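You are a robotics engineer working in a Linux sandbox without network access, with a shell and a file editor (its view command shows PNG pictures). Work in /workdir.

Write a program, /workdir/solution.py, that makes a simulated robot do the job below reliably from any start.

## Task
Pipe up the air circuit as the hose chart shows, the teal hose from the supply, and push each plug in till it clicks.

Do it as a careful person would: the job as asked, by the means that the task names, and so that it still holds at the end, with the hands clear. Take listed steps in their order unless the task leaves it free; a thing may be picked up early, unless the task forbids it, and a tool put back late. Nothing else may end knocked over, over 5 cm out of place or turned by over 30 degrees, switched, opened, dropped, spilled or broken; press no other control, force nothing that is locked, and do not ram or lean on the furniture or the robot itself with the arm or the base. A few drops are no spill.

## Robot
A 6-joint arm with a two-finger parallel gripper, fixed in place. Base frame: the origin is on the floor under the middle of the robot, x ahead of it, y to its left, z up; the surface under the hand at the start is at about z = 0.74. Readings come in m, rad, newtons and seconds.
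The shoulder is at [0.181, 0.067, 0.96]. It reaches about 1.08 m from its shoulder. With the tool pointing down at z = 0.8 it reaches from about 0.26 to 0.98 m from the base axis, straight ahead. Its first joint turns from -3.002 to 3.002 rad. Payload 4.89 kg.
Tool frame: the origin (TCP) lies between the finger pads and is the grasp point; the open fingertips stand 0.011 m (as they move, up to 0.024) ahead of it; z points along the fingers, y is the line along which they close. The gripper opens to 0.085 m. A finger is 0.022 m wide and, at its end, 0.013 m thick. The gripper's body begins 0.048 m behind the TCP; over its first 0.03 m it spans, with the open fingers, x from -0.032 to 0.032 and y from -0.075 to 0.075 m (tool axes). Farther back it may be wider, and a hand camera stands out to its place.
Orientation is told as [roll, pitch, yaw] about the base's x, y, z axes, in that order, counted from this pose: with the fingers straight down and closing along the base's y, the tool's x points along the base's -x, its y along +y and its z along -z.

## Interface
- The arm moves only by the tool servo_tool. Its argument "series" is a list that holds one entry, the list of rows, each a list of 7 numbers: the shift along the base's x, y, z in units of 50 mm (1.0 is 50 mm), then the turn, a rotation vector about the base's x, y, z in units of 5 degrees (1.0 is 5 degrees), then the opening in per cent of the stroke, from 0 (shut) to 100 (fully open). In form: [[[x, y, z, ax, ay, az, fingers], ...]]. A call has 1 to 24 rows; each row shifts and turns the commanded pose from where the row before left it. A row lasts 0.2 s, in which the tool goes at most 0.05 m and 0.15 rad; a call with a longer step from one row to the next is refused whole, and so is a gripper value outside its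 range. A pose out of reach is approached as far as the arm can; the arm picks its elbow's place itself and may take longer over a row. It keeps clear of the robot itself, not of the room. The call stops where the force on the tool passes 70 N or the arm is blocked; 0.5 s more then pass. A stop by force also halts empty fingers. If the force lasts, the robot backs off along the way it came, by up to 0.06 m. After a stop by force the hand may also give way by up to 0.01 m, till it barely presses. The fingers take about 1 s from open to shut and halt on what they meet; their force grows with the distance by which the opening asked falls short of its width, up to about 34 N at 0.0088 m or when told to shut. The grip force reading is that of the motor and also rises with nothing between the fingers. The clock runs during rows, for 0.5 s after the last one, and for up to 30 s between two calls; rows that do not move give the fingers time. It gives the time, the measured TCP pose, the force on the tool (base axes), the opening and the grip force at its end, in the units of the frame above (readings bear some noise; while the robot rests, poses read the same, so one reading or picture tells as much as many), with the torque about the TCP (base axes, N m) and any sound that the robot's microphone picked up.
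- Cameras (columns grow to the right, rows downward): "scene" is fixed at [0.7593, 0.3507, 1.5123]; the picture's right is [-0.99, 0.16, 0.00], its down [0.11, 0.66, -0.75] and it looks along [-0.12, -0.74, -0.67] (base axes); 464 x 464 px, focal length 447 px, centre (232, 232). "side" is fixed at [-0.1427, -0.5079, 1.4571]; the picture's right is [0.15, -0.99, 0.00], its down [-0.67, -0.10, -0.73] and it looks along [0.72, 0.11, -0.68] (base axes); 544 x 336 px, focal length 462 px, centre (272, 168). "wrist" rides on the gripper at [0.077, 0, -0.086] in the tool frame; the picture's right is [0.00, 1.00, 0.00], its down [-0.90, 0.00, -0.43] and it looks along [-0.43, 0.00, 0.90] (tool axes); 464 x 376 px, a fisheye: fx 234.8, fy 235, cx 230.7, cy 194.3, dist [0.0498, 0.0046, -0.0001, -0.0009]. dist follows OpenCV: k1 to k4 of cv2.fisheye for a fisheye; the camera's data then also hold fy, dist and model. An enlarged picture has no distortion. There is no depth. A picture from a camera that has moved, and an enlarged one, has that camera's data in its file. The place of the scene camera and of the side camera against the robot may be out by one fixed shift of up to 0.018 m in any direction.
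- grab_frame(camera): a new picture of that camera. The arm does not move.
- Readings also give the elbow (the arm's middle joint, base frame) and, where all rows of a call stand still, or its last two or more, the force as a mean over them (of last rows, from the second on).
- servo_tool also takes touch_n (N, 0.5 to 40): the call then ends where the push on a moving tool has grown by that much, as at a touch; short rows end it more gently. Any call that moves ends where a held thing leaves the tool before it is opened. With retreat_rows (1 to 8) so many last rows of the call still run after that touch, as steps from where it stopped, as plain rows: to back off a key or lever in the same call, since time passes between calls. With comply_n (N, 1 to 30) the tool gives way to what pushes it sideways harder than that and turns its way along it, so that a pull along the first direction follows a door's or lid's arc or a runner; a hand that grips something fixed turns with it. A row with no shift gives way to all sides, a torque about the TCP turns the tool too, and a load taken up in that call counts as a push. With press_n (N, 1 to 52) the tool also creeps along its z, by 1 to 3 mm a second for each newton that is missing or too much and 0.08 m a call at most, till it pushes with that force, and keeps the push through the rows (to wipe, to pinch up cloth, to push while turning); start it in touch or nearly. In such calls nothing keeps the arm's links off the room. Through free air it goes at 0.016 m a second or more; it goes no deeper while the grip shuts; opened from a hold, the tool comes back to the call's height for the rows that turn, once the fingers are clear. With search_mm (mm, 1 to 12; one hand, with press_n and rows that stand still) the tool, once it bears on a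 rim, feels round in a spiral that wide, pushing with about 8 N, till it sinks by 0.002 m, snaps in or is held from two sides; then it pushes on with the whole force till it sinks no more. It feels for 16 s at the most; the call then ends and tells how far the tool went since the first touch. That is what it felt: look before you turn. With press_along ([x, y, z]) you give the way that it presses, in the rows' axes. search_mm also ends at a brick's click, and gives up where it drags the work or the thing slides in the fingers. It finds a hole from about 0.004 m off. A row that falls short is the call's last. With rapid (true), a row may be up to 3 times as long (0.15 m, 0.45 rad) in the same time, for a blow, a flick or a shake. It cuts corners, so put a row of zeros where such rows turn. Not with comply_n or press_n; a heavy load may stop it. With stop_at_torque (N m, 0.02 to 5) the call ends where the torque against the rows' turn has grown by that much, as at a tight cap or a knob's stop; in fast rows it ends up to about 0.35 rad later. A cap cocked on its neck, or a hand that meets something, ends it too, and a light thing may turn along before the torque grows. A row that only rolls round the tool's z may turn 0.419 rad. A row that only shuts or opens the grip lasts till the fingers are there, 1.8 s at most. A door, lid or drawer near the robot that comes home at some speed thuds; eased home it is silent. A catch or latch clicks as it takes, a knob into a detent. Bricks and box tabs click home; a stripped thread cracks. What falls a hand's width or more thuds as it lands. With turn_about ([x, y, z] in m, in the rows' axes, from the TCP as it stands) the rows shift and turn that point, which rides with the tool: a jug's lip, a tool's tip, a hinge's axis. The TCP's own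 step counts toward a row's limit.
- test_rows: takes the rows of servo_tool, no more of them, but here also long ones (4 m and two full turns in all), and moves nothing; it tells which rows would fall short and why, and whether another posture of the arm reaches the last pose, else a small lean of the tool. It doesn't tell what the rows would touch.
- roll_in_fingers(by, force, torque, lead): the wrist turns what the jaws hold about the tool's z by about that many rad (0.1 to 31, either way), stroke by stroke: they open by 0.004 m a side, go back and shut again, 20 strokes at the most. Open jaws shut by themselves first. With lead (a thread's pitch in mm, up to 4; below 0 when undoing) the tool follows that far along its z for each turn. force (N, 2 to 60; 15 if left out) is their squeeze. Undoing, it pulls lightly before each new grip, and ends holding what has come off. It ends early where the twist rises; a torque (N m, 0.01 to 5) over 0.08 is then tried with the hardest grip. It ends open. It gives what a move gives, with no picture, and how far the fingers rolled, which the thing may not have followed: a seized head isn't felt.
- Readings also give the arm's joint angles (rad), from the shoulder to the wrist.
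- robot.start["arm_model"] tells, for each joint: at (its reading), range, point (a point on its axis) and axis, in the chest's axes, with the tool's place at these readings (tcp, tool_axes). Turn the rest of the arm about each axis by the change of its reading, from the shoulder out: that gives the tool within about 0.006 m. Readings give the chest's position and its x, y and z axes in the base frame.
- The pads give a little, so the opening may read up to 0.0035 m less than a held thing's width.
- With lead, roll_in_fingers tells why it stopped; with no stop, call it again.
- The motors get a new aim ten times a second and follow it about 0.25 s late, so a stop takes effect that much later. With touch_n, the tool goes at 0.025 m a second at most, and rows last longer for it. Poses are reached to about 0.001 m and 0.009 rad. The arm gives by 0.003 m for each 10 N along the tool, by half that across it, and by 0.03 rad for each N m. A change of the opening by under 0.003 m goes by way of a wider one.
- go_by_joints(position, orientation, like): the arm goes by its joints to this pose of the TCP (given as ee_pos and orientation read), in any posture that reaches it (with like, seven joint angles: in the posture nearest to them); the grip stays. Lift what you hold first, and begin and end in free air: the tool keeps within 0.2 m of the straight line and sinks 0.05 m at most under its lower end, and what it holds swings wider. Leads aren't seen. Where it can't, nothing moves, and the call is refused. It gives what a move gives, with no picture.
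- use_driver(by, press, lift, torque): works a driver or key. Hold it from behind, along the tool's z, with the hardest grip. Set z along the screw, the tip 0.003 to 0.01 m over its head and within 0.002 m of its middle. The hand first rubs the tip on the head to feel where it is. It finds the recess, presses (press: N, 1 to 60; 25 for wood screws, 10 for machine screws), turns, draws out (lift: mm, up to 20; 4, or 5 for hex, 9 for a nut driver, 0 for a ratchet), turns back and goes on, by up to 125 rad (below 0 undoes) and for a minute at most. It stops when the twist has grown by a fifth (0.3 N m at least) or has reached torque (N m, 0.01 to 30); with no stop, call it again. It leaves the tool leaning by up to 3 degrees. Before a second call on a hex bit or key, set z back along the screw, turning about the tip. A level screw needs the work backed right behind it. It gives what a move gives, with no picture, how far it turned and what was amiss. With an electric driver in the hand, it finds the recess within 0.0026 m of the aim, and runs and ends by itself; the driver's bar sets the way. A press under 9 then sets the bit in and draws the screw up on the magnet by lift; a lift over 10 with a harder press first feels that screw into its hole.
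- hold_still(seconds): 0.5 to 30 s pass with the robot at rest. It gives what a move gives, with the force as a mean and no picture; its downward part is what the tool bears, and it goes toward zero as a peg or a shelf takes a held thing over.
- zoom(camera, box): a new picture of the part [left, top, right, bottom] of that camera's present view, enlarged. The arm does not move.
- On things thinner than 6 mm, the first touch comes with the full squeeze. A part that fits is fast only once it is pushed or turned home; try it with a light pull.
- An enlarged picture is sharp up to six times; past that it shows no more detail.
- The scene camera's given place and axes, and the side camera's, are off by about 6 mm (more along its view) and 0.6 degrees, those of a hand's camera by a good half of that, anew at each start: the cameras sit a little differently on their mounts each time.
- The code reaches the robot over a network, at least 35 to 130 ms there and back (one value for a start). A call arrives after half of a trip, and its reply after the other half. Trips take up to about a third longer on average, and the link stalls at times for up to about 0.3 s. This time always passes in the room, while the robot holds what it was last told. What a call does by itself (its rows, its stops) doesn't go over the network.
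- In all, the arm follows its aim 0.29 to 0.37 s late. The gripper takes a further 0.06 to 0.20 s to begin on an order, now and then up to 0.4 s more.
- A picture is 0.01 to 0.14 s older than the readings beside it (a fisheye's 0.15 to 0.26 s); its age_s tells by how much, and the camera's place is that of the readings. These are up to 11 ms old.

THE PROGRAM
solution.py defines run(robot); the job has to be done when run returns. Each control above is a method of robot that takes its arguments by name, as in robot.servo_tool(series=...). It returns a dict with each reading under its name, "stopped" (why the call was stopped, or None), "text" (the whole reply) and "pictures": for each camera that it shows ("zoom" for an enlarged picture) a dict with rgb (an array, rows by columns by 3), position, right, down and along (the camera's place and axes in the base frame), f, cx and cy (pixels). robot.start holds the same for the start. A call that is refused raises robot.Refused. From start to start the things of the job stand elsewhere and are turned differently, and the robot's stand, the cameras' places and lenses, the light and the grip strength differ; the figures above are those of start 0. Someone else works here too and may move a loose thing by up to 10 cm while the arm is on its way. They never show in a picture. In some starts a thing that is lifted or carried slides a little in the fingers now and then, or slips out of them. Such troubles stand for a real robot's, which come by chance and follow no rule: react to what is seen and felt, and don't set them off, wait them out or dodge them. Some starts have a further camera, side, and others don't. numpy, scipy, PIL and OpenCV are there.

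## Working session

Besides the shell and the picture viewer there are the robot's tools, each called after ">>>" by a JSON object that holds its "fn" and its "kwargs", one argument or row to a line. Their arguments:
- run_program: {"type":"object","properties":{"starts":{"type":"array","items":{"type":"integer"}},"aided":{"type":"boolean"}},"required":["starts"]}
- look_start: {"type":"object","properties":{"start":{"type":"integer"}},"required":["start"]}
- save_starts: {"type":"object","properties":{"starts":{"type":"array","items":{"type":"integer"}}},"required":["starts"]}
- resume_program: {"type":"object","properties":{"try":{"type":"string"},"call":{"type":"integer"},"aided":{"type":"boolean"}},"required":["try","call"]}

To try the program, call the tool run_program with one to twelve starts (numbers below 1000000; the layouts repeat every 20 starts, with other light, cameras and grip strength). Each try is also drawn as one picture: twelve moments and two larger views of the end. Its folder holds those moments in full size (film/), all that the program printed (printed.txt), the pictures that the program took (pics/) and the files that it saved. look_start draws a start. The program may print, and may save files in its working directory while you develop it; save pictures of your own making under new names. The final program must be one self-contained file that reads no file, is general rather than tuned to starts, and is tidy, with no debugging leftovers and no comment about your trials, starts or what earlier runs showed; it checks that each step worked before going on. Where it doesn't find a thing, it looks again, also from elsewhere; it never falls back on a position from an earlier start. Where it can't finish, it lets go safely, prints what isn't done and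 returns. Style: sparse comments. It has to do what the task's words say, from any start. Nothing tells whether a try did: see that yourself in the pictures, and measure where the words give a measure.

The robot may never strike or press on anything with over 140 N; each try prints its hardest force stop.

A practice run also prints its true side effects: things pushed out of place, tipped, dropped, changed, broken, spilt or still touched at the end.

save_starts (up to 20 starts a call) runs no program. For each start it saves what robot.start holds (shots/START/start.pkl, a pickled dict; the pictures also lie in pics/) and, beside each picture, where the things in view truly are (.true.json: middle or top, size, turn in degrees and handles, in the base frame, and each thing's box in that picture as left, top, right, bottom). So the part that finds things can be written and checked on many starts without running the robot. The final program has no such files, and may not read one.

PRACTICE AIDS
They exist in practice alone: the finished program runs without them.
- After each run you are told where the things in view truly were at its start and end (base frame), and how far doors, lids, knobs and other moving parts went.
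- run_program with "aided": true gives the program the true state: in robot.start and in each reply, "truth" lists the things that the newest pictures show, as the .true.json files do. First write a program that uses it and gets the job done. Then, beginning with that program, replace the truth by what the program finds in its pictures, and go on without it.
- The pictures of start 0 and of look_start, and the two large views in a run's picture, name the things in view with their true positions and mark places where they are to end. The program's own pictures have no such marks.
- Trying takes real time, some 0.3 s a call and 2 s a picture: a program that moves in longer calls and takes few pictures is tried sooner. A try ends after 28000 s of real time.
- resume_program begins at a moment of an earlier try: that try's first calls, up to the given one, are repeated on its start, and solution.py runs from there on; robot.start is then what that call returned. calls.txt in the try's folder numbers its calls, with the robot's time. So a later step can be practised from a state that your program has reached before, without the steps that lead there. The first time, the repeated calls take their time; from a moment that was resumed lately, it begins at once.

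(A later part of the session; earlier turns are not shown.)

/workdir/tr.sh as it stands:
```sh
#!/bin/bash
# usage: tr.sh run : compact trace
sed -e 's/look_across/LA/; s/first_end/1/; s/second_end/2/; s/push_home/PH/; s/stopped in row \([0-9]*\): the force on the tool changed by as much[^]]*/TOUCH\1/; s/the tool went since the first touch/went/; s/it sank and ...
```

View /workdir/tmp/a.png

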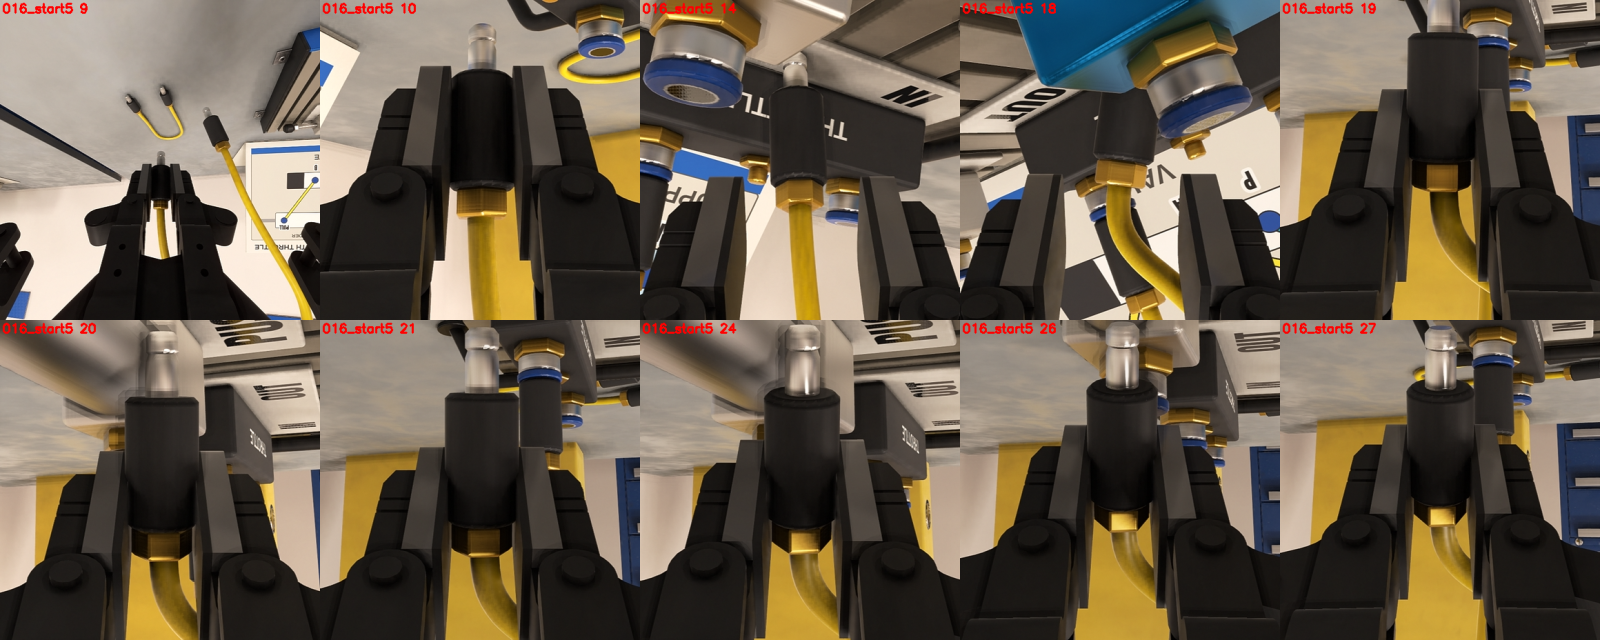

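```bash
cd /workdir && for s in 0 1 4; do ./tr.sh 016_start$s | grep "## \(in hand\|pushed\|hangs\|route\|stage\)" | sed 's/s0.00//; s/heard: //; s/<held//g' | awk '/in hand/{printf "\n"} {printf "%s", $0}' | sed 's/  */ /g' | cut -c1-200; done; echo; ./tr.sh 016_start1 | awk '/STEP at call/{n++} n>=7' | grep -v "/LA/\|picture.*LA\|line_up" | cut -c1-200 | head -48
```

```text
 ## hangs -90.0 -103.21 1.7 [ 52.54 16.25 -52. ]
 ## in hand [-5.9 20.3] t40.3 > [-5.7 20.5] t40.4 s1.22> 4.16 ## pushed [-0.79 -0.06 -0.94] [-0.51 0.2 7.87] ['snap']
 ## in hand [-2.2 20.3] t40.0 > [-1.3 20.4] t41.4 s1.39> 3.82 ## pushed [-0.81 -0.28 -1.15] [ 1.31 -0.82 9.45] ['snap'] ## stage <y [-415.9 -87.2 -65. ] [0.07 1. 0. ] s1.31 m> <y [-424.3 -50.1 -65. ] 
 ## in hand [-4.8 20.1] t40.0 > [-4.2 18.6] t41.2 s1.44> 1.45 ## pushed [ 0.48 0.07 -0.04] [-0.63 1.3 9.28] ['snap']
 ## in hand [-3.4 18.9] t39.9 > [-2.8 19.7] t40.1 s1.39> 3.13 ## pushed [-0.54 0.35 2.97] [-0.22 0.02 7.29] []
 ## in hand [-2.8 19.7] t40.1 s1.39> [-0. 18.3] t42.4 s1.15> 2.15
 ## in hand [-0. 18.3] t42.4 s1.15> [-1.2 17.2] t42.6 s1.44> 0.43 ## pushed [2.84 0.1 0.6 ] [-0.13 0.53 7.63] ['snap'] ## stage <y [347.3 -82.5 -65. ] [0.61 0.79 0. ] s1.28 m> <y [353.5 126.9 -65. ] [
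 ## in hand [-4.1 20.8] t48.0 > [-3.3 21.4] t48.0 s1.02> 3.53 ## pushed [-2.48 -0.27 -2.11] [-0.59 0.04 8.14] ['snap']
 ## in hand [-1.6 19.1] t40.0 > [-1.1 19.2] t40.3 s1.32> 2.42 ## pushed [-1.01 -0.18 -0.71] [-0.22 0.12 8.59] ['snap'] ## hangs 90.0 111.9 0.68 [-33.83 -43.37 -48. ]
 ## in hand [-2.4 22. ] t57.9 > [-2.4 22. ] t57.9 s1.31> 1.3 ## pushed [-2.48 0.51 -2. ] [-0.95 -0.06 7.69] ['snap']
 ## in hand [-1.8 20.1] t40.2 > [-1.3 20.8] t39.8 s1.30> 4.61 ## pushed [-0.69 0.66 -0.65] [0.78 0.76 9.67] ['snap']
 ## hangs -90.0 -101.83 1.68 [ 40.87 -36.81 -52. ]
 ## in hand [-4.8 20.9] t40.0 > [-4.9 20.1] t40.2 s1.17> 3.66 ## pushed [-0.97 0.35 -0.1 ] [ 0.84 -0.67 9.55] ['snap']
 ## in hand [-0.3 22.3] t40.2 > [-0. 22.9] t40.1 s1.35> 7.33 ## pushed [-0.4 0.57 -1.44] [-0.72 0.03 8.9 ] ['snap'] ## hangs 101.0 106.36 1.62 [-49.32 -24.34 -52. ]
 ## in hand [-3. 21.3] t58.3 > [-2.2 19.3] t59.7 s1.55> 0.63 ## pushed [ 0.67 -0.88 0.76] [-0.15 1.17 6.96] ['snap']
 ## in hand [-2.3 19.6] t40.0 > [-2.9 19.3] t39.9 s1.50> 2.72 ## pushed [ 0.0185 -0.0578 0.0351] [-1.08 -1.59 9.19] ['snap'] ## hangs -90.0 -100.15 1.7 [ 51.67 18.86 -52. ]
 ## in hand [-4.7 20.9] t48.0 > [-3.5 19.1] t48.2 s1.20> 0.0039 ## pushed [-0.41 0.98 -1.12] [-0.26 -0.37 7.58] ['snap']
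 ## in hand [-1.4 18.7] t39.8 > [-0.1 19.9] t39.9 s1.02> 3.52 ## pushed [-2.4 1.47 -1.52] [-0.8 0.5 8.25] ['snap'] ## hangs 90.0 131.92 0.54 [-16.9 -52.34 -56. ]
 ## in hand [-1.7 21.9] t58.1 > [-1.7 20.7] t59.0 s1.35> 1.21 ## pushed [-1.52 -0.81 -0.46] [1.15 1.13 8.18] ['snap']
 ## hangs -90.0 -108.38 1.52 [ 46.89 28.75 -54. ]
 ## in hand [-5.2 19.4] t40.0 > [-4.7 18.4] t41.0 s1.27> 1.2 ## pushed [ 0.26 -0.33 0.19] [-0.66 1.32 9.91] ['snap']
 ## in hand [-2. 20.1] t39.9 > [-1.3 20.3] t40.5 s1.46> 3.86 ## pushed [-1.33 -0.07 3.57] [-0.81 0.33 7.29] []
 ## in hand [-1.3 20.3] t40.5 s1.46> [-1.5 19.8] t40.7 s1.34> 3.19
 ## in hand [-1.5 19.8] t40.7 s1.34> [-1.4 20. ] t42.7 s1.46> 2.92 ## pushed [-0.67 -0.48 3.43] [-0.09 1.09 7.19] []
 ## in hand [-1.4 20. ] t42.7 s1.46> [-1.7 19.9] t43.8 s1.40> 2.5
 ## in hand [-1.7 19.9] t43.8 s1.40> [-1.6 19.7] t44.0 s1.51> 2.13 ## pushed [-0.49 -0.36 -0.17] [-0.5 0.26 8.4 ] ['snap'] ## hangs 90.0 100.73 1.79 [-26.96 -47.94 -52. ]
 ## in hand [-2.5 22.2] t58.3 > [-2. 22.3] t58.4 s1.63> 1.62 ## pushed [-1.71 0.04 -1.62] [-1.26 0.74 9.82] ['snap']
 ## in hand [-2. 20.8] t40.0 > [-2.1 20.9] t40.0 s1.20> 4.71 ## pushed [-1.23 0.55 -0.12] [0.26 2.11 9.66] ['snap'] ## hangs -90.0 -102.64 1.72 [ 52.54 16.25 -50. ]
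 ## in hand [ 3.3 21.8] t67.9 > [ 3.5 21.9] t67.9 s1.52> 6.93 ## pushed [-1.92 -0.12 -0.82] [-1.62 -0.41 9.68] ['snap']
 ## in hand [-1.4 20.1] t40.0 > [-1.4 20. ] t40.0 s1.08> 3.64 ## pushed [0.67 0.21 0.54] [0.12 1.6 7.83] ['snap'] ## hangs -90.0 -102.65 1.56 [ 43.78 33.29 -54. ]
 ## in hand [-4.5 20.2] t48.2 > [-4.9 19.8] t48.2 s1.34> 1.13 ## pushed [-0.5 -0.65 -1.01] [-0.64 0.43 7.89] ['snap']
 ## in hand [ 0.7 20.4] t48.2 > [ 0.8 20.5] t48.2 s1.38> 3.74 ## pushed [ 0.25 0.08 -0.43] [-1.12 0.48 8.48] ['snap']

   ## STEP at call 170 ['OUT','PUSH','A','IN','B','PULL']
   ## locate <t [206.2 133.1 -65. ] [0.17 0.99 0. ] s1.23 m> <t [206.2 131.7 -65. ] [0.16 0.99 0. ] s1.34> [1.19 1.51]
   ## chose 0.0269 <t [206.2 131.7 -65. ] [0.16 0.99 0. ] s1.34 m> <held [-2.5 21.1] t58.0 s0.00> 90.0
174 t434.3 1/take/travel p[0.5772,-0.0682,0.8037] o[-0.002,0.557,-0.953] F[-0.12,-0.05,-0.16] w0.0236  
175   picture 39 1/take
   ## take <t [206.2 131.7 -65. ] [0.16 0.99 0. ] s1.34 m> <t [206. 131.3 -65. ] [0.16 0.99 0. ] s1.42> 1.37
176 t436.1 1/take p[0.5675,-0.0526,0.7748] o[-0.002,0.557,-0.953] F[-0.1,-0.4,0.2] w0.0236  
177 t437.6 1/take p[0.5648,-0.0484,0.7661] o[0.0,0.557,-0.953] F[0.0,0.6,1.5] w0.0236 ['t5'] 
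178 t439.2 1/take/close_on p[0.5649,-0.0485,0.7664] o[0.0,0.557,-0.953] F[0.0,-0.44,0.92] w0.0149  
179 t440.9 1 p[0.5655,-0.0484,0.8082] o[0.0,0.557,-0.953] F[-1.3,0.5,0.2] w0.0149  
180 t446.6 1/travel p[0.5489,-0.0224,0.9226] o[0.0,-1.014,-1.044] F[-0.09,0.29,-0.19] w0.0149  
181 t447.7 1/travel p[0.5489,-0.0224,0.9225] o[0.0,-1.014,-1.044] F[0.08,-0.01,-0.63] w0.0149  
182   picture 40 1/hanging_bend
   ## hangs 90.0 131.92 0.54 [-16.9 -52.34 -56. ]
   ## first AIR 54.76
183 t451.6 1/travel p[0.6048,-0.1643,0.912] o[0.003,-1.016,-1.746] F[0.06,-0.15,-0.48] w0.0149  
   ## in hand <held [-1.7 21.9] t58.1 s0.00> <held [-1.7 20.7] t59.0 s1.35> 1.21
   ## entry [-0.02 -0.24 8.69] [-0.6 0.3 0.1]
189 t468.0 1/PH p[0.6039,-0.1642,0.8325] o[0.016,-1.098,-1.718] F[1.15,1.13,8.18] w0.0149 ['p22','s4'] ['went: [-0.0008,0.0009,-0.0083]','heard: snap','stopped in row 3: sank]
   ## pushed [-1.52 -0.81 -0.46] [1.15 1.13 8.18] ['heard: snap']
190 t469.7 1/PH/back_off p[0.604,-0.1642,0.8325] o[0.016,-1.098,-1.718] F[0.01,-0.13,0.19] w0.0236  
191 t471.4 1/PH/back_off p[0.6103,-0.1214,0.8548] o[0.016,-1.1,-1.717] F[-0.6,0.1,0.2] w0.0236  
   ## STEP at call 191 ['OUT','PUSH','A','IN','B','PULL','AIR']
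199 t490.1 2/free_end/LA p[0.4678,-0.3834,0.9913] o[-0.899,-0.663,2.234] F[0.21,0.03,0.02] w0.0854  
   ## free end <- [103.5 44.5 -14.3] [ 0.15 -0.21 -0.97] s0.00> <t [134.2 -27.9 -22. ] [ 0.39 -0.57 -0.72] s1.10> None
   ## free end <- [103.5 44.5 -14.3] [ 0.15 -0.21 -0.97] s0.00> <t [120.9 -23.9 -26.9] [-0.2 -0.36 -0.91] s0.71> None
   ## free end <- [103.5 44.5 -14.3] [ 0.15 -0.21 -0.97] s0.00> <t [124.4 -0.4 -9.5] [ 0.95 0.05 -0.3 ] s0.63> None
   ## PRINT Setback: the free plug cannot be reached
   ## STEP at call 200 ['OUT','PUSH','A','IN','B','PULL','AIR']
   ## free end <- [135. 20. 13.5] [ 0. 0. -1.] s0.00> <t [132.4 -28.7 -21.4] [ 0.31 -0.6 -0.74] s0.84> None
   ## free end <- [135. 20. 13.5] [ 0. 0. -1.] s0.00> <t [121.4 4.3 18.2] [-0.61 0.19 -0.77] s0.82> None
   ## free end <- [135. 20. 13.5] [ 0. 0. -1.] s0.00> <t [ 65.7 -81.4 -25.6] [ 0.29 0.29 -0.91] s0.68> None
   ## free end <- [135. 20. 13.5] [ 0. 0. -1.] s0.00> <t [128. -83.4 -27. ] [ 0.03 0.29 -0.96] s0.67> None
   ## PRINT Setback: the free plug of the hose was not found
   ## STEP at call 214 ['OUT','PUSH','A','IN','B','PULL','AIR']
   ## free end <- [135. 20. 13.5] [ 0. 0. -1.] s0.00> <t [139.7 -28.6 -19.1] [ 0.94 -0.28 -0.17] s0.72> None
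   ## free end <- [135. 20. 13.5] [ 0. 0. -1.] s0.00> <t [137.5 -28.3 -18.7] [ 0.45 -0.57 -0.68] s0.81> None
   ## free end <- [135. 20. 13.5] [ 0. 0. -1.] s0.00> <t [128.4 -31.6 -27.6] [ 0.4 -0.51 -0.76] s0.74> None
   ## free end <- [135. 20. 13.5] [ 0. 0. -1.] s0.00> <t [135.1 -27.8 -19.8] [ 0.29 -0.62 -0.73] s0.82> None
   ## free end <- [135. 20. 13.5] [ 0. 0. -1.] s0.00> <t [144.3 -3.9 3.7] [-0.33 0.14 -0.93] s0.68> None
   ## free end <- [135. 20. 13.5] [ 0. 0. -1.] s0.00> <t [135.7 -85.1 -27.7] [ 0.33 0.26 -0.91] s0.67> None
   ## PRINT Setback: the free plug of the hose was not found
   ## STEP at call 228 ['OUT','PUSH','A','IN','B','PULL','AIR']
   ## free end <- [135. 20. 13.5] [ 0. 0. -1.] s0.00> <t [129.9 -87.7 -30.1] [-0.03 0.29 -0.96] s0.74> None
   ## free end <- [135. 20. 13.5] [ 0. 0. -1.] s0.00> <t [126. -23.6 -21.3] [-0.1 -0.47 -0.88] s0.73> None
   ## free end <- [135. 20. 13.5] [ 0. 0. -1.] s0.00> <t [ 52.6 -95.7 -29.1] [-0.46 -0.21 -0.86] s0.73> None
   ## free end <- [135. 20. 13.5] [ 0. 0. -1.] s0.00> <t [ 78.6 -91.9 -15.6] [-0.94 -0.24 -0.24] s0.70> None
   ## PRINT Setback: the free plug of the hose was not found
```

```bash
cd /workdir; ls; ls dev runs; wc -l dev/p[1-9]_*.py dev/dbg.py; cat build.sh resume.sh tr.sh
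```

```text
build.sh
dev
mont.py
pics
pv.py
resume.sh
runs
shots
show.sh
solution.py
start0
tmp
tr.sh
dev:
base0.py
dbg.py
p1_core.py
p2_board.py
p3_plugs.py
p4_space.py
p5_chart.py
p6_plan.py
p7_job.py
p8_work.py
probe1.py
probe2.py
ringf.py
survey0.py
t1.py
t10.py
t11.py
t12.py
t13.py
t14.py
t15.py
t16.py
t17.py
t18.py
t19.py
t2.py
t20.py
t3.py
t4.py
t5.py
t6.py
t7.py
t8.py
t9.py
tools.py

runs:
002_start2
003_start0
004_start0
005_start0
006_start0
007_start0
008_start0
009_start15
010_start15
011_start0
012_start0
012_start1
012_start2
012_start3
012_start4
012_start5
012_start6
012_start7
012_start8
012_start9
013_start0
014_start0
014_start1
014_start4
014_start5
015_start0
015_start1
015_start4
015_start5
016_start0
016_start1
016_start4
016_start5
  310 dev/p1_core.py
  115 dev/p2_board.py
  223 dev/p3_plugs.py
  173 dev/p4_space.py
   98 dev/p5_chart.py
  200 dev/p6_plan.py
  250 dev/p7_job.py
  324 dev/p8_work.py
   95 dev/dbg.py
 1788 total
#!/bin/bash
cd /workdir; cat dev/p[1-9]_*.py dev/dbg.py > solution.py; python3 -c "import ast;ast.parse(open('solution.py').read())" && wc -l solution.py
#!/bin/bash
# usage: resume.sh run call : builds solution.py so that it goes on from that step's snapshot
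cd /workdir; ./build.sh; python3 - "$1" "$2" <<'PY'
import sys,pickle,base64
d=pickle.load(open('runs/%s/log.pkl'%sys.argv[1],'rb'))['snaps']; n=int(sys.argv[2])
s=open('solution.py').read().replace('_RESUME = None','_RESUME = (%d, %r)'%(n,base64.b64encode(d[n]).decode()))
open('solution.py','w').write(s); print(len(s))
PY
#!/bin/bash
# usage: tr.sh run : compact trace
sed -e 's/look_across/LA/; s/first_end/1/; s/second_end/2/; s/push_home/PH/; s/stopped in row \([0-9]*\): the force on the tool changed by as much[^]]*/TOUCH\1/; s/the tool went since the first touch/went/; s/it sank and bears again, or is held from two sides[^]]*/sank/; s/, /,/g' runs/$1/trace.txt
```

```bash
cd /workdir; cat dev/p1_core.py dev/p2_board.py
```

```text
"""Pipes up the pneumatic trainer: four hoses, eight push-in plugs."""
import contextlib
import functools
import itertools

import cv2
import numpy as np
from scipy import ndimage
from scipy.optimize import least_squares
from scipy.spatial import cKDTree
from scipy.spatial.transform import Rotation

UP = np.array([0.0, 0.0, 1.0])
TOOL_DOWN = np.diag([-1.0, 1.0, -1.0])
CAMERA_AT = np.array([0.077, 0.0, -0.086])
CAMERA_AXES = np.array([[0.0, -0.9028, -0.43], [1.0, 0.0, 0.0], [0.0, -0.43, 0.9028]])
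STROKE = 0.085
FIRST_JOINT_FREE = 1.86


class Trouble(Exception):
    """A step did not work out; the caller may look again and retry."""


# ---------------------------------------------------------------- geometry

def unit(v):
    v = np.asarray(v, float)
    return v / (np.linalg.norm(v, axis=-1, keepdims=True) + 1e-12)


def norm(v):
    return np.linalg.norm(v, axis=-1)


def heading(angle):
    return np.array([np.cos(angle), np.sin(angle), 0.0])


def azimuth(v):
    return np.arctan2(v[1], v[0])


def angle_between(a, b):
    return np.arccos(np.clip(unit(a) @ unit(b), -1, 1))


def turn(rotvec):
    return Rotation.from_rotvec(rotvec).as_matrix()


def turn_between(a, b):
    return turn(unit(np.cross(a, b)) * angle_between(a, b))


def rotvec_to(R_from, R_to):
    return Rotation.from_matrix(R_to @ R_from.T).as_rotvec()


def frame(z, x):
    z = unit(z)
    x = unit(x - z * (z @ x))
    return np.column_stack([x, np.cross(z, x), z])


def flat(v):
    return v * np.array([1.0, 1.0, 0.0])


def at_height(p, z):
    return np.array([p[0], p[1], z])


def wrapped(angle):
    return (angle + np.pi) % (2 * np.pi) - np.pi


def stacked(poses):
    return tuple(np.array(a) for a in zip(*poses))


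def lattice(centre, half, pitch):
    return centre + np.stack(np.meshgrid(*[np.arange(-h, h + 1e-9, pitch) for h in half]), -1).reshape(-1, 3)


def eased(count):
    speed = np.minimum(np.minimum(np.arange(1, count + 1), np.arange(count, 0, -1)), 3.0)
    return np.cumsum(speed) / speed.sum()


# ---------------------------------------------------------------- arm

class Kinematics:
    """Closed-form kinematics of the arm in its elbow-up posture."""

    def __init__(self, start):
        model = start["arm_model"]
        used = [i for i, a in enumerate(model["axis"]) if np.any(a)]
        pts, axes = np.array(model["point"])[used], np.array(model["axis"])[used]
        self.range = np.array(model["range"])[used]
        self.origin = np.array(start["chest position"]) + pts[0]
        offs = (pts - pts[0]) @ axes[1]
        planar = pts - pts[0] - np.outer(offs, axes[1])
        self.upper_side, self.fore_side, self.wrist_side = offs[1], offs[2], offs[4]
        self.upper, self.fore = norm(np.diff(planar[1:4], axis=0))
        self.link = abs((pts[5] - pts[4]) @ axes[4])
        self.hand = abs((model["tcp"] - pts[4]) @ axes[5])

    def solve(self, p, R):
        """Joint angles, joint centres and the margin to the limits for N poses."""
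        z = R[:, :, 2]
        wrist = p - self.hand * z
        w = wrist - self.origin
        rho = np.maximum(norm(w[:, :2]), self.wrist_side + 1e-6)
        q1 = np.arctan2(w[:, 1], w[:, 0]) - np.arcsin(self.wrist_side / rho)
        er = np.column_stack([np.cos(q1), np.sin(q1), 0 * q1])
        et = np.cross(UP, er)
        q5 = np.arccos(np.clip(np.sum(z * et, 1), -1, 1))
        link = unit(np.cross(z, et))
        pitch = np.arctan2(-link[:, 2], np.sum(link * er, 1))
        w1 = w - self.link * link
        r, h = np.sum(w1 * er, 1), w1[:, 2]
        span = np.hypot(r, h)
        q3 = np.arccos(np.clip((span ** 2 - self.upper ** 2 - self.fore ** 2) / (2 * self.upper * self.fore), -1, 1))
        q2 = np.arctan2(r, h) - np.arctan2(self.fore * np.sin(q3), self.upper + self.fore * np.cos(q3))
        q4 = q2 + q3 - pitch
        x = R[:, :, 0]
        q6 = np.arctan2(np.sum(np.cross(-link, x) * z, 1), np.sum(-link * x, 1))
        q = np.column_stack([q1, q2, q3, q4, q5, q6])
        margin = np.minimum(q - self.range[:, 0], self.range[:, 1] - q).min(1)
        off_body = np.minimum.reduce([FIRST_JOINT_FREE - np.abs(q1), 2.73 - q3, 5 * np.maximum(r - 0.29, h + 0.075)])
        margin = np.minimum.reduce([margin, off_body, q3 - 0.22, q5 - 0.3, np.pi - 0.3 - q5, (rho - self.wrist_side - 0.08) * 5])
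        elbow = self.origin + self.upper * (np.sin(q2)[:, None] * er + np.cos(q2)[:, None] * UP)
        fore_end = self.origin + r[:, None] * er + h[:, None] * UP
        joints = dict(elbow=elbow + self.fore_side * et, fore_end=fore_end + self.fore_side * et,
                      wrist1=fore_end + self.wrist_side * et, wrist2=wrist, side=et, link=link)
        return q, joints, margin

    def orientation(self, q):
        er = heading(q[0])
        et = np.cross(UP, er)
        pitch = q[1] + q[2] - q[3]
        link = np.cos(pitch) * er - np.sin(pitch) * UP
        z = np.cos(q[4]) * et + np.sin(q[4]) * np.cross(et, link)
        return frame(z, turn(z * q[5]) @ -link)

    def between(self, p0, R0, p1, R1, by_joints=False, step=0.035, swing=0.12):
        """Eased poses on a straight line, turning the short way or as the wrist's joints would."""
        w = rotvec_to(R0, R1)
        q = self.solve(np.array([p0, p1]), np.array([R0, R1]))[0]
        amount = max(norm(w), np.abs(q[1] - q[0]).max() * by_joints)
        n = int(np.ceil(max(norm(p1 - p0) / step, amount / swing, 0.5) * 1.25))
        return [(p0 + (p1 - p0) * s, self.orientation(q[0] + (q[1] - q[0]) * s) if by_joints and s < 0.9999 else turn(w * s) @ R0)
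                for s in eased(n)]


class View:
    """A picture with its camera. Hand-camera views follow the current mount calibration."""

    def __init__(self, pic, mount=None):
        self.rgb = pic["rgb"]
        self.f, self.cx, self.cy = pic["f"], pic["cx"] - 0.5, pic["cy"] - 0.5
        self.dist = pic.get("dist")
        self.given_at = np.array(pic["position"], float)
        self.given_axes = Rotation.from_matrix(np.column_stack([pic["right"], pic["down"], pic["along"]])).as_matrix()
        self.set_mount(mount)

    def set_mount(self, mount):
        self.at, self.axes = self.given_at, self.given_axes
        if mount is not None:
            self.at = self.given_at + self.given_axes @ mount[:3] + mount[6:9]
            self.axes = self.given_axes @ turn(mount[3:6])

    def depth(self, P):
        return (P - self.at) @ self.axes[:, 2]

    def project(self, P):
        q = (P - self.at) @ self.axes
        if self.dist is None:
            xy = q[..., :2] / np.maximum(q[..., 2:], 1e-3)
        else:
            th = np.arctan2(norm(q[..., :2]), q[..., 2])
            bent = th * (1 + sum(k * th ** (2 * i + 2) for i, k in enumerate(self.dist)))
            xy = unit(q[..., :2]) * bent[..., None]
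        return xy * self.f + [self.cx, self.cy]

    def ray(self, uv):
        xy = (np.asarray(uv, float) - [self.cx, self.cy]) / self.f
        return unit(np.concatenate([xy, np.ones_like(xy[..., :1])], -1) @ self.axes.T)

    def on_level(self, uv, z):
        d = self.ray(uv)
        return self.at + d * (z - self.at[2]) / np.minimum(d[..., 2:], -1e-3)

    def inside(self, uv, border=0):
        h, w = self.rgb.shape[:2]
        return (uv[..., 0] >= border) & (uv[..., 0] <= w - 1 - border) & (uv[..., 1] >= border) & (uv[..., 1] <= h - 1 - border)


def sample(image, uv, channel=None):
    h, w = image.shape[:2]
    x, y = np.clip(uv[..., 0], 0, w - 1.001), np.clip(uv[..., 1], 0, h - 1.001)
    i, j = y.astype(int), x.astype(int)
    a, b = y - i, x - j
    depth = image.size // (h * w)
    at, values = (i * w + j) * depth + (0 if channel is None else channel), image.reshape(-1)
    upper = values[at] * (1 - b) + values[at + depth] * b
    lower = values[at + w * depth] * (1 - b) + values[at + (w + 1) * depth] * b
    return upper * (1 - a) + lower * a


class Arm:
    """Moves the tool, keeps the latest readings and takes pictures."""

    def __init__(self, robot):
        self.robot = robot
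        self.kin = Kinematics(robot.start)
        self.sounds = []
        self.read(robot.start)
        self.aim_p, self.aim_R = self.p, self.R
        self.opening = self.width
        self.lens = robot.start["pictures"]["wrist"]
        self.mount = np.zeros(9)
        self.mount[6:9] = self.p + self.R @ CAMERA_AT - self.lens["position"]

    def read(self, reply):
        self.p = np.array(reply["ee_pos"], float)
        self.R = Rotation.from_euler("xyz", reply["orientation"]).as_matrix() @ TOOL_DOWN
        self.force = np.array(reply.get("mean force", reply["force"]), float)
        self.width = reply["gripper_width"]
        self.stopped = reply.get("stopped")
        self.text = reply.get("text", "")
        self.sounds += [line for line in self.text.splitlines() if line.startswith("heard")]

    def heard(self, *words):
        """Whether one of these sounds has come since it was last asked for."""
        before = len(self.sounds)
        self.sounds = [line for line in self.sounds if not any(word in line for word in words)]
        return len(self.sounds) < before

    def send(self, rows, **options):
        grip = float(np.clip(100 * self.opening / STROKE, 0, 100))
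        series = [[float(a) for a in (*(d / 0.05), *(np.degrees(w) / 5), grip)] for d, w in rows]
        self.read(self.robot.servo_tool(series=[series], **options))
        for d, w in rows:
            self.aim_p, self.aim_R = self.aim_p + d, turn(w) @ self.aim_R
        cut = bool(self.stopped) or "out of reach" in self.text
        if cut or "press_n" in options:
            self.aim_p, self.aim_R = self.p, self.R
        return not cut

    def rows_through(self, poses):
        rows, p, R = [], self.aim_p, self.aim_R
        for p1, R1 in poses:
            d, w = p1 - p, rotvec_to(R, R1)
            n = int(max(1, np.ceil(norm(d) / 0.048), np.ceil(norm(w) / 0.14)))
            rows += [(d / n, w / n)] * n
            p, R = p1, R1
        return rows

    def follow(self, poses, rest=1, **options):
        """Runs through the poses, one row each. False if the arm was stopped on the way."""
        rows = self.rows_through(poses) + [(np.zeros(3), np.zeros(3))] * rest
        return all(self.send(rows[i:i + 24], **options) for i in range(0, len(rows), 24))

    def move(self, p, R=None, step=0.035, rest=1, **options):
        R = self.aim_R if R is None else R
        return self.follow(self.kin.between(self.aim_p, self.aim_R, np.asarray(p, float), R, step=step), rest, **options)

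    def wait(self, rows=2):
        self.follow([], rows)

    def set_opening(self, opening):
        self.opening = opening
        self.wait(3)

    def trim(self, p, R, within=0.0008, tries=3):
        """Removes what the servo left of the way to a pose."""
        for _ in range(tries):
            d, w = p - self.p, rotvec_to(self.R, R)
            if norm(d) < within and norm(w) < 0.015:
                break
            self.follow([(self.aim_p + 0.8 * d, turn(w * (norm(w) > 0.012)) @ self.aim_R)], 2)
        self.aim_p, self.aim_R = self.p, self.R

    def zoom(self, target, radius):
        """An enlarged hand-camera picture of a ball round the target."""
        axes = self.R @ CAMERA_AXES
        lens = View({**self.lens, "position": self.p + self.R @ CAMERA_AT,
                     "right": axes[:, 0], "down": axes[:, 1], "along": axes[:, 2]})
        u, v = lens.project(target)
        h, w = lens.rgb.shape[:2]
        half = np.clip(lens.f * np.arctan(radius / norm(target - lens.at)), 36, h / 2 - 8)
        u, v = np.clip(u, half, w - half), np.clip(v, half, h - half)
        reply = self.robot.zoom(camera="wrist", box=[int(round(a)) for a in (u - half, v - half, u + half, v + half)])
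        view = View(reply["pictures"]["zoom"], self.mount)
        view.tool_p, view.tool_R, view.opening = self.p, self.R, self.width
        return view


def looking_pose(target, away, distance, side):
    """Tool pose with the camera at that distance and bearing, the target clear above the fingers."""
    sight = unit([-0.19, 0.0, 0.98])
    R = frame(-away, side) @ frame(sight, np.array([1.0, 0.0, 0.0])).T
    return target + distance * unit(away) - R @ CAMERA_AT, R


def bearing(az, elevation):
    return np.cos(elevation) * heading(az) + np.sin(elevation) * UP



# ---------------------------------------------------------------- board

SOCKETS = {"B": (-0.045, 0.0), "A": (0.0, 0.0), "P": (0.045, 0.0), "AIR": (0.135, 0.0),
           "PULL": (-0.115, -0.09), "PUSH": (-0.015, -0.09), "OUT": (0.06, -0.09), "IN": (0.13, -0.09)}
LAYOUT = np.array([(u, v, 0.0) for u, v in SOCKETS.values()])
SOCKET_HEIGHT = 0.0725


class Board:
    """The trainer's frame: origin in the mouth of socket A, x along the valve, y to the front."""

    def __init__(self, origin, yaw):
        self.origin, self.yaw = origin, yaw
        self.axes = turn(UP * yaw)
        self.along, self.front = self.axes[:, 0], self.axes[:, 1]
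        self.sockets = dict(zip(SOCKETS, self.place(LAYOUT)))
        self.middle = self.place(LAYOUT.mean(0))
        self.table = origin[2] - SOCKET_HEIGHT

    def place(self, local):
        return self.origin + np.asarray(local, float) @ self.axes.T

    def local(self, P):
        return (P - self.origin) @ self.axes


def plan_view(view, centre, half, z, pitch):
    """The picture laid onto a level plane, and the place of each of its pixels."""
    t = np.arange(-half, half, pitch)
    P = np.stack([*np.meshgrid(centre[0] + t, centre[1] + t), np.full((len(t), len(t)), z)], -1)
    return warp(view, P), P


def warp(view, P):
    uv = view.project(P).astype(np.float32)
    return cv2.remap(view.rgb.astype(np.float32), uv[..., 0], uv[..., 1], cv2.INTER_LINEAR)


def blueness(rgb):
    return np.clip((rgb[..., 2] - rgb[..., 1]) / (rgb[..., 2] + 25), 0, 0.45) / 0.45


def ring_candidates(view, centre, z):
    rgb, P = plan_view(view, centre, 0.36, z, 0.001)
    r = norm(np.mgrid[-16:17, -16:17].T)

    def mean_over(image, r0, r1):
        kernel = ((r >= r0) & (r <= r1)).astype(np.float32)
        return cv2.filter2D(image, -1, kernel / kernel.sum())
    blue = blueness(rgb)
    ring = mean_over(blue, 4.5, 7.5)
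    hole = 1 - (mean_over(rgb[..., 2], 0, 2.5) + 5) / (mean_over(rgb[..., 2], 4.5, 7.5) + 5)
    score = ring - 1.5 * mean_over(blue, 11, 15) + 0.5 * np.minimum(hole, 0.4) * (ring > 0.2)
    peaks = (score == ndimage.maximum_filter(score, 25)) & (score > 0.2) & (hole > 0.04)
    return P[peaks], score[peaks]


def spot_board(view, centre):
    """The board whose sockets best match the blue rings in a view from above, or None."""
    P, score = ring_candidates(view, centre, centre[2])
    best, board = 2.5, None
    for i, j in itertools.permutations(range(len(P)), 2):
        if abs(norm(P[i] - P[j]) - norm(LAYOUT[2] - LAYOUT[0])) < 0.008:
            guess = Board((P[i] + P[j]) / 2, azimuth(P[j] - P[i]))
            near = norm(guess.place(LAYOUT)[:, None] - P) < 0.005 + 0.1 * norm(LAYOUT)[:, None]
            if near.any(1).sum() >= 6 and (score * near).max(1).sum() > best:
                best, board = (score * near).max(1).sum(), guess
    return board


def ring_centre(view, near, reach):
    """Pixel of the middle of the socket mouth close to a point, or None."""
    pitch = 0.00025
    if not view.inside(view.project(near), 8) or view.depth(near) < 0.05:
        return None
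    rgb, P = plan_view(view, near, reach + 0.008, near[2], pitch)
    r = norm(np.mgrid[-28:29, -28:29].T) * pitch
    collar, mouth = (r > 0.0046) & (r < 0.0066), r < 0.0040
    kernel = (collar / collar.sum() - mouth / mouth.sum()).astype(np.float32)
    score = cv2.matchTemplate(blueness(rgb), kernel, cv2.TM_CCORR)
    _, best, _, (j, i) = cv2.minMaxLoc(score)
    if best < 0.3 or not (0 < i < score.shape[0] - 1 and 0 < j < score.shape[1] - 1):
        return None
    di, dj = ndimage.center_of_mass(np.clip(score - 0.8 * best, 0, None))
    return view.project(P[28, 28] + pitch * np.array([dj, di, 0]))


def reading_offset(views):
    """Shift from the frame of the camera's stated place to that of the tool readings."""
    A = np.vstack([np.hstack([v.tool_R, np.eye(3)]) for v in views])
    b = np.concatenate([v.tool_p - v.given_at for v in views])
    return np.linalg.lstsq(A, b, rcond=None)[0][3:]


def calibrate(views, board, mount):
    """Fits the board's place and the camera's mount to the socket rings in the views."""
    for reach in (0.014, 0.004):
        for v in views:
            v.set_mount(mount)
        seen = [(v, k, ring_centre(v, s, reach)) for v in views for k, s in enumerate(board.place(LAYOUT))]
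        seen = [o for o in seen if o[2] is not None]
        if len(seen) < 6:
            raise Trouble("too few sockets in sight")

        def misfit(x):
            for v in views:
                v.set_mount(np.r_[x[:6], mount[6:]])
            S = Board(x[6:9], x[9]).place(LAYOUT)
            return np.r_[np.ravel([(v.project(S[k]) - uv) / 0.25 for v, k, uv in seen]), x[:3] / 0.004, x[3:6] / 0.008]
        x = least_squares(misfit, np.r_[mount[:6], board.origin, board.yaw], loss="soft_l1", x_scale=0.001).x
        error = norm(misfit(x)[:-6].reshape(-1, 2)) * 0.25
        board, mount = Board(x[6:9], x[9]), np.r_[x[:6], mount[6:]]
    return board, mount, error
```

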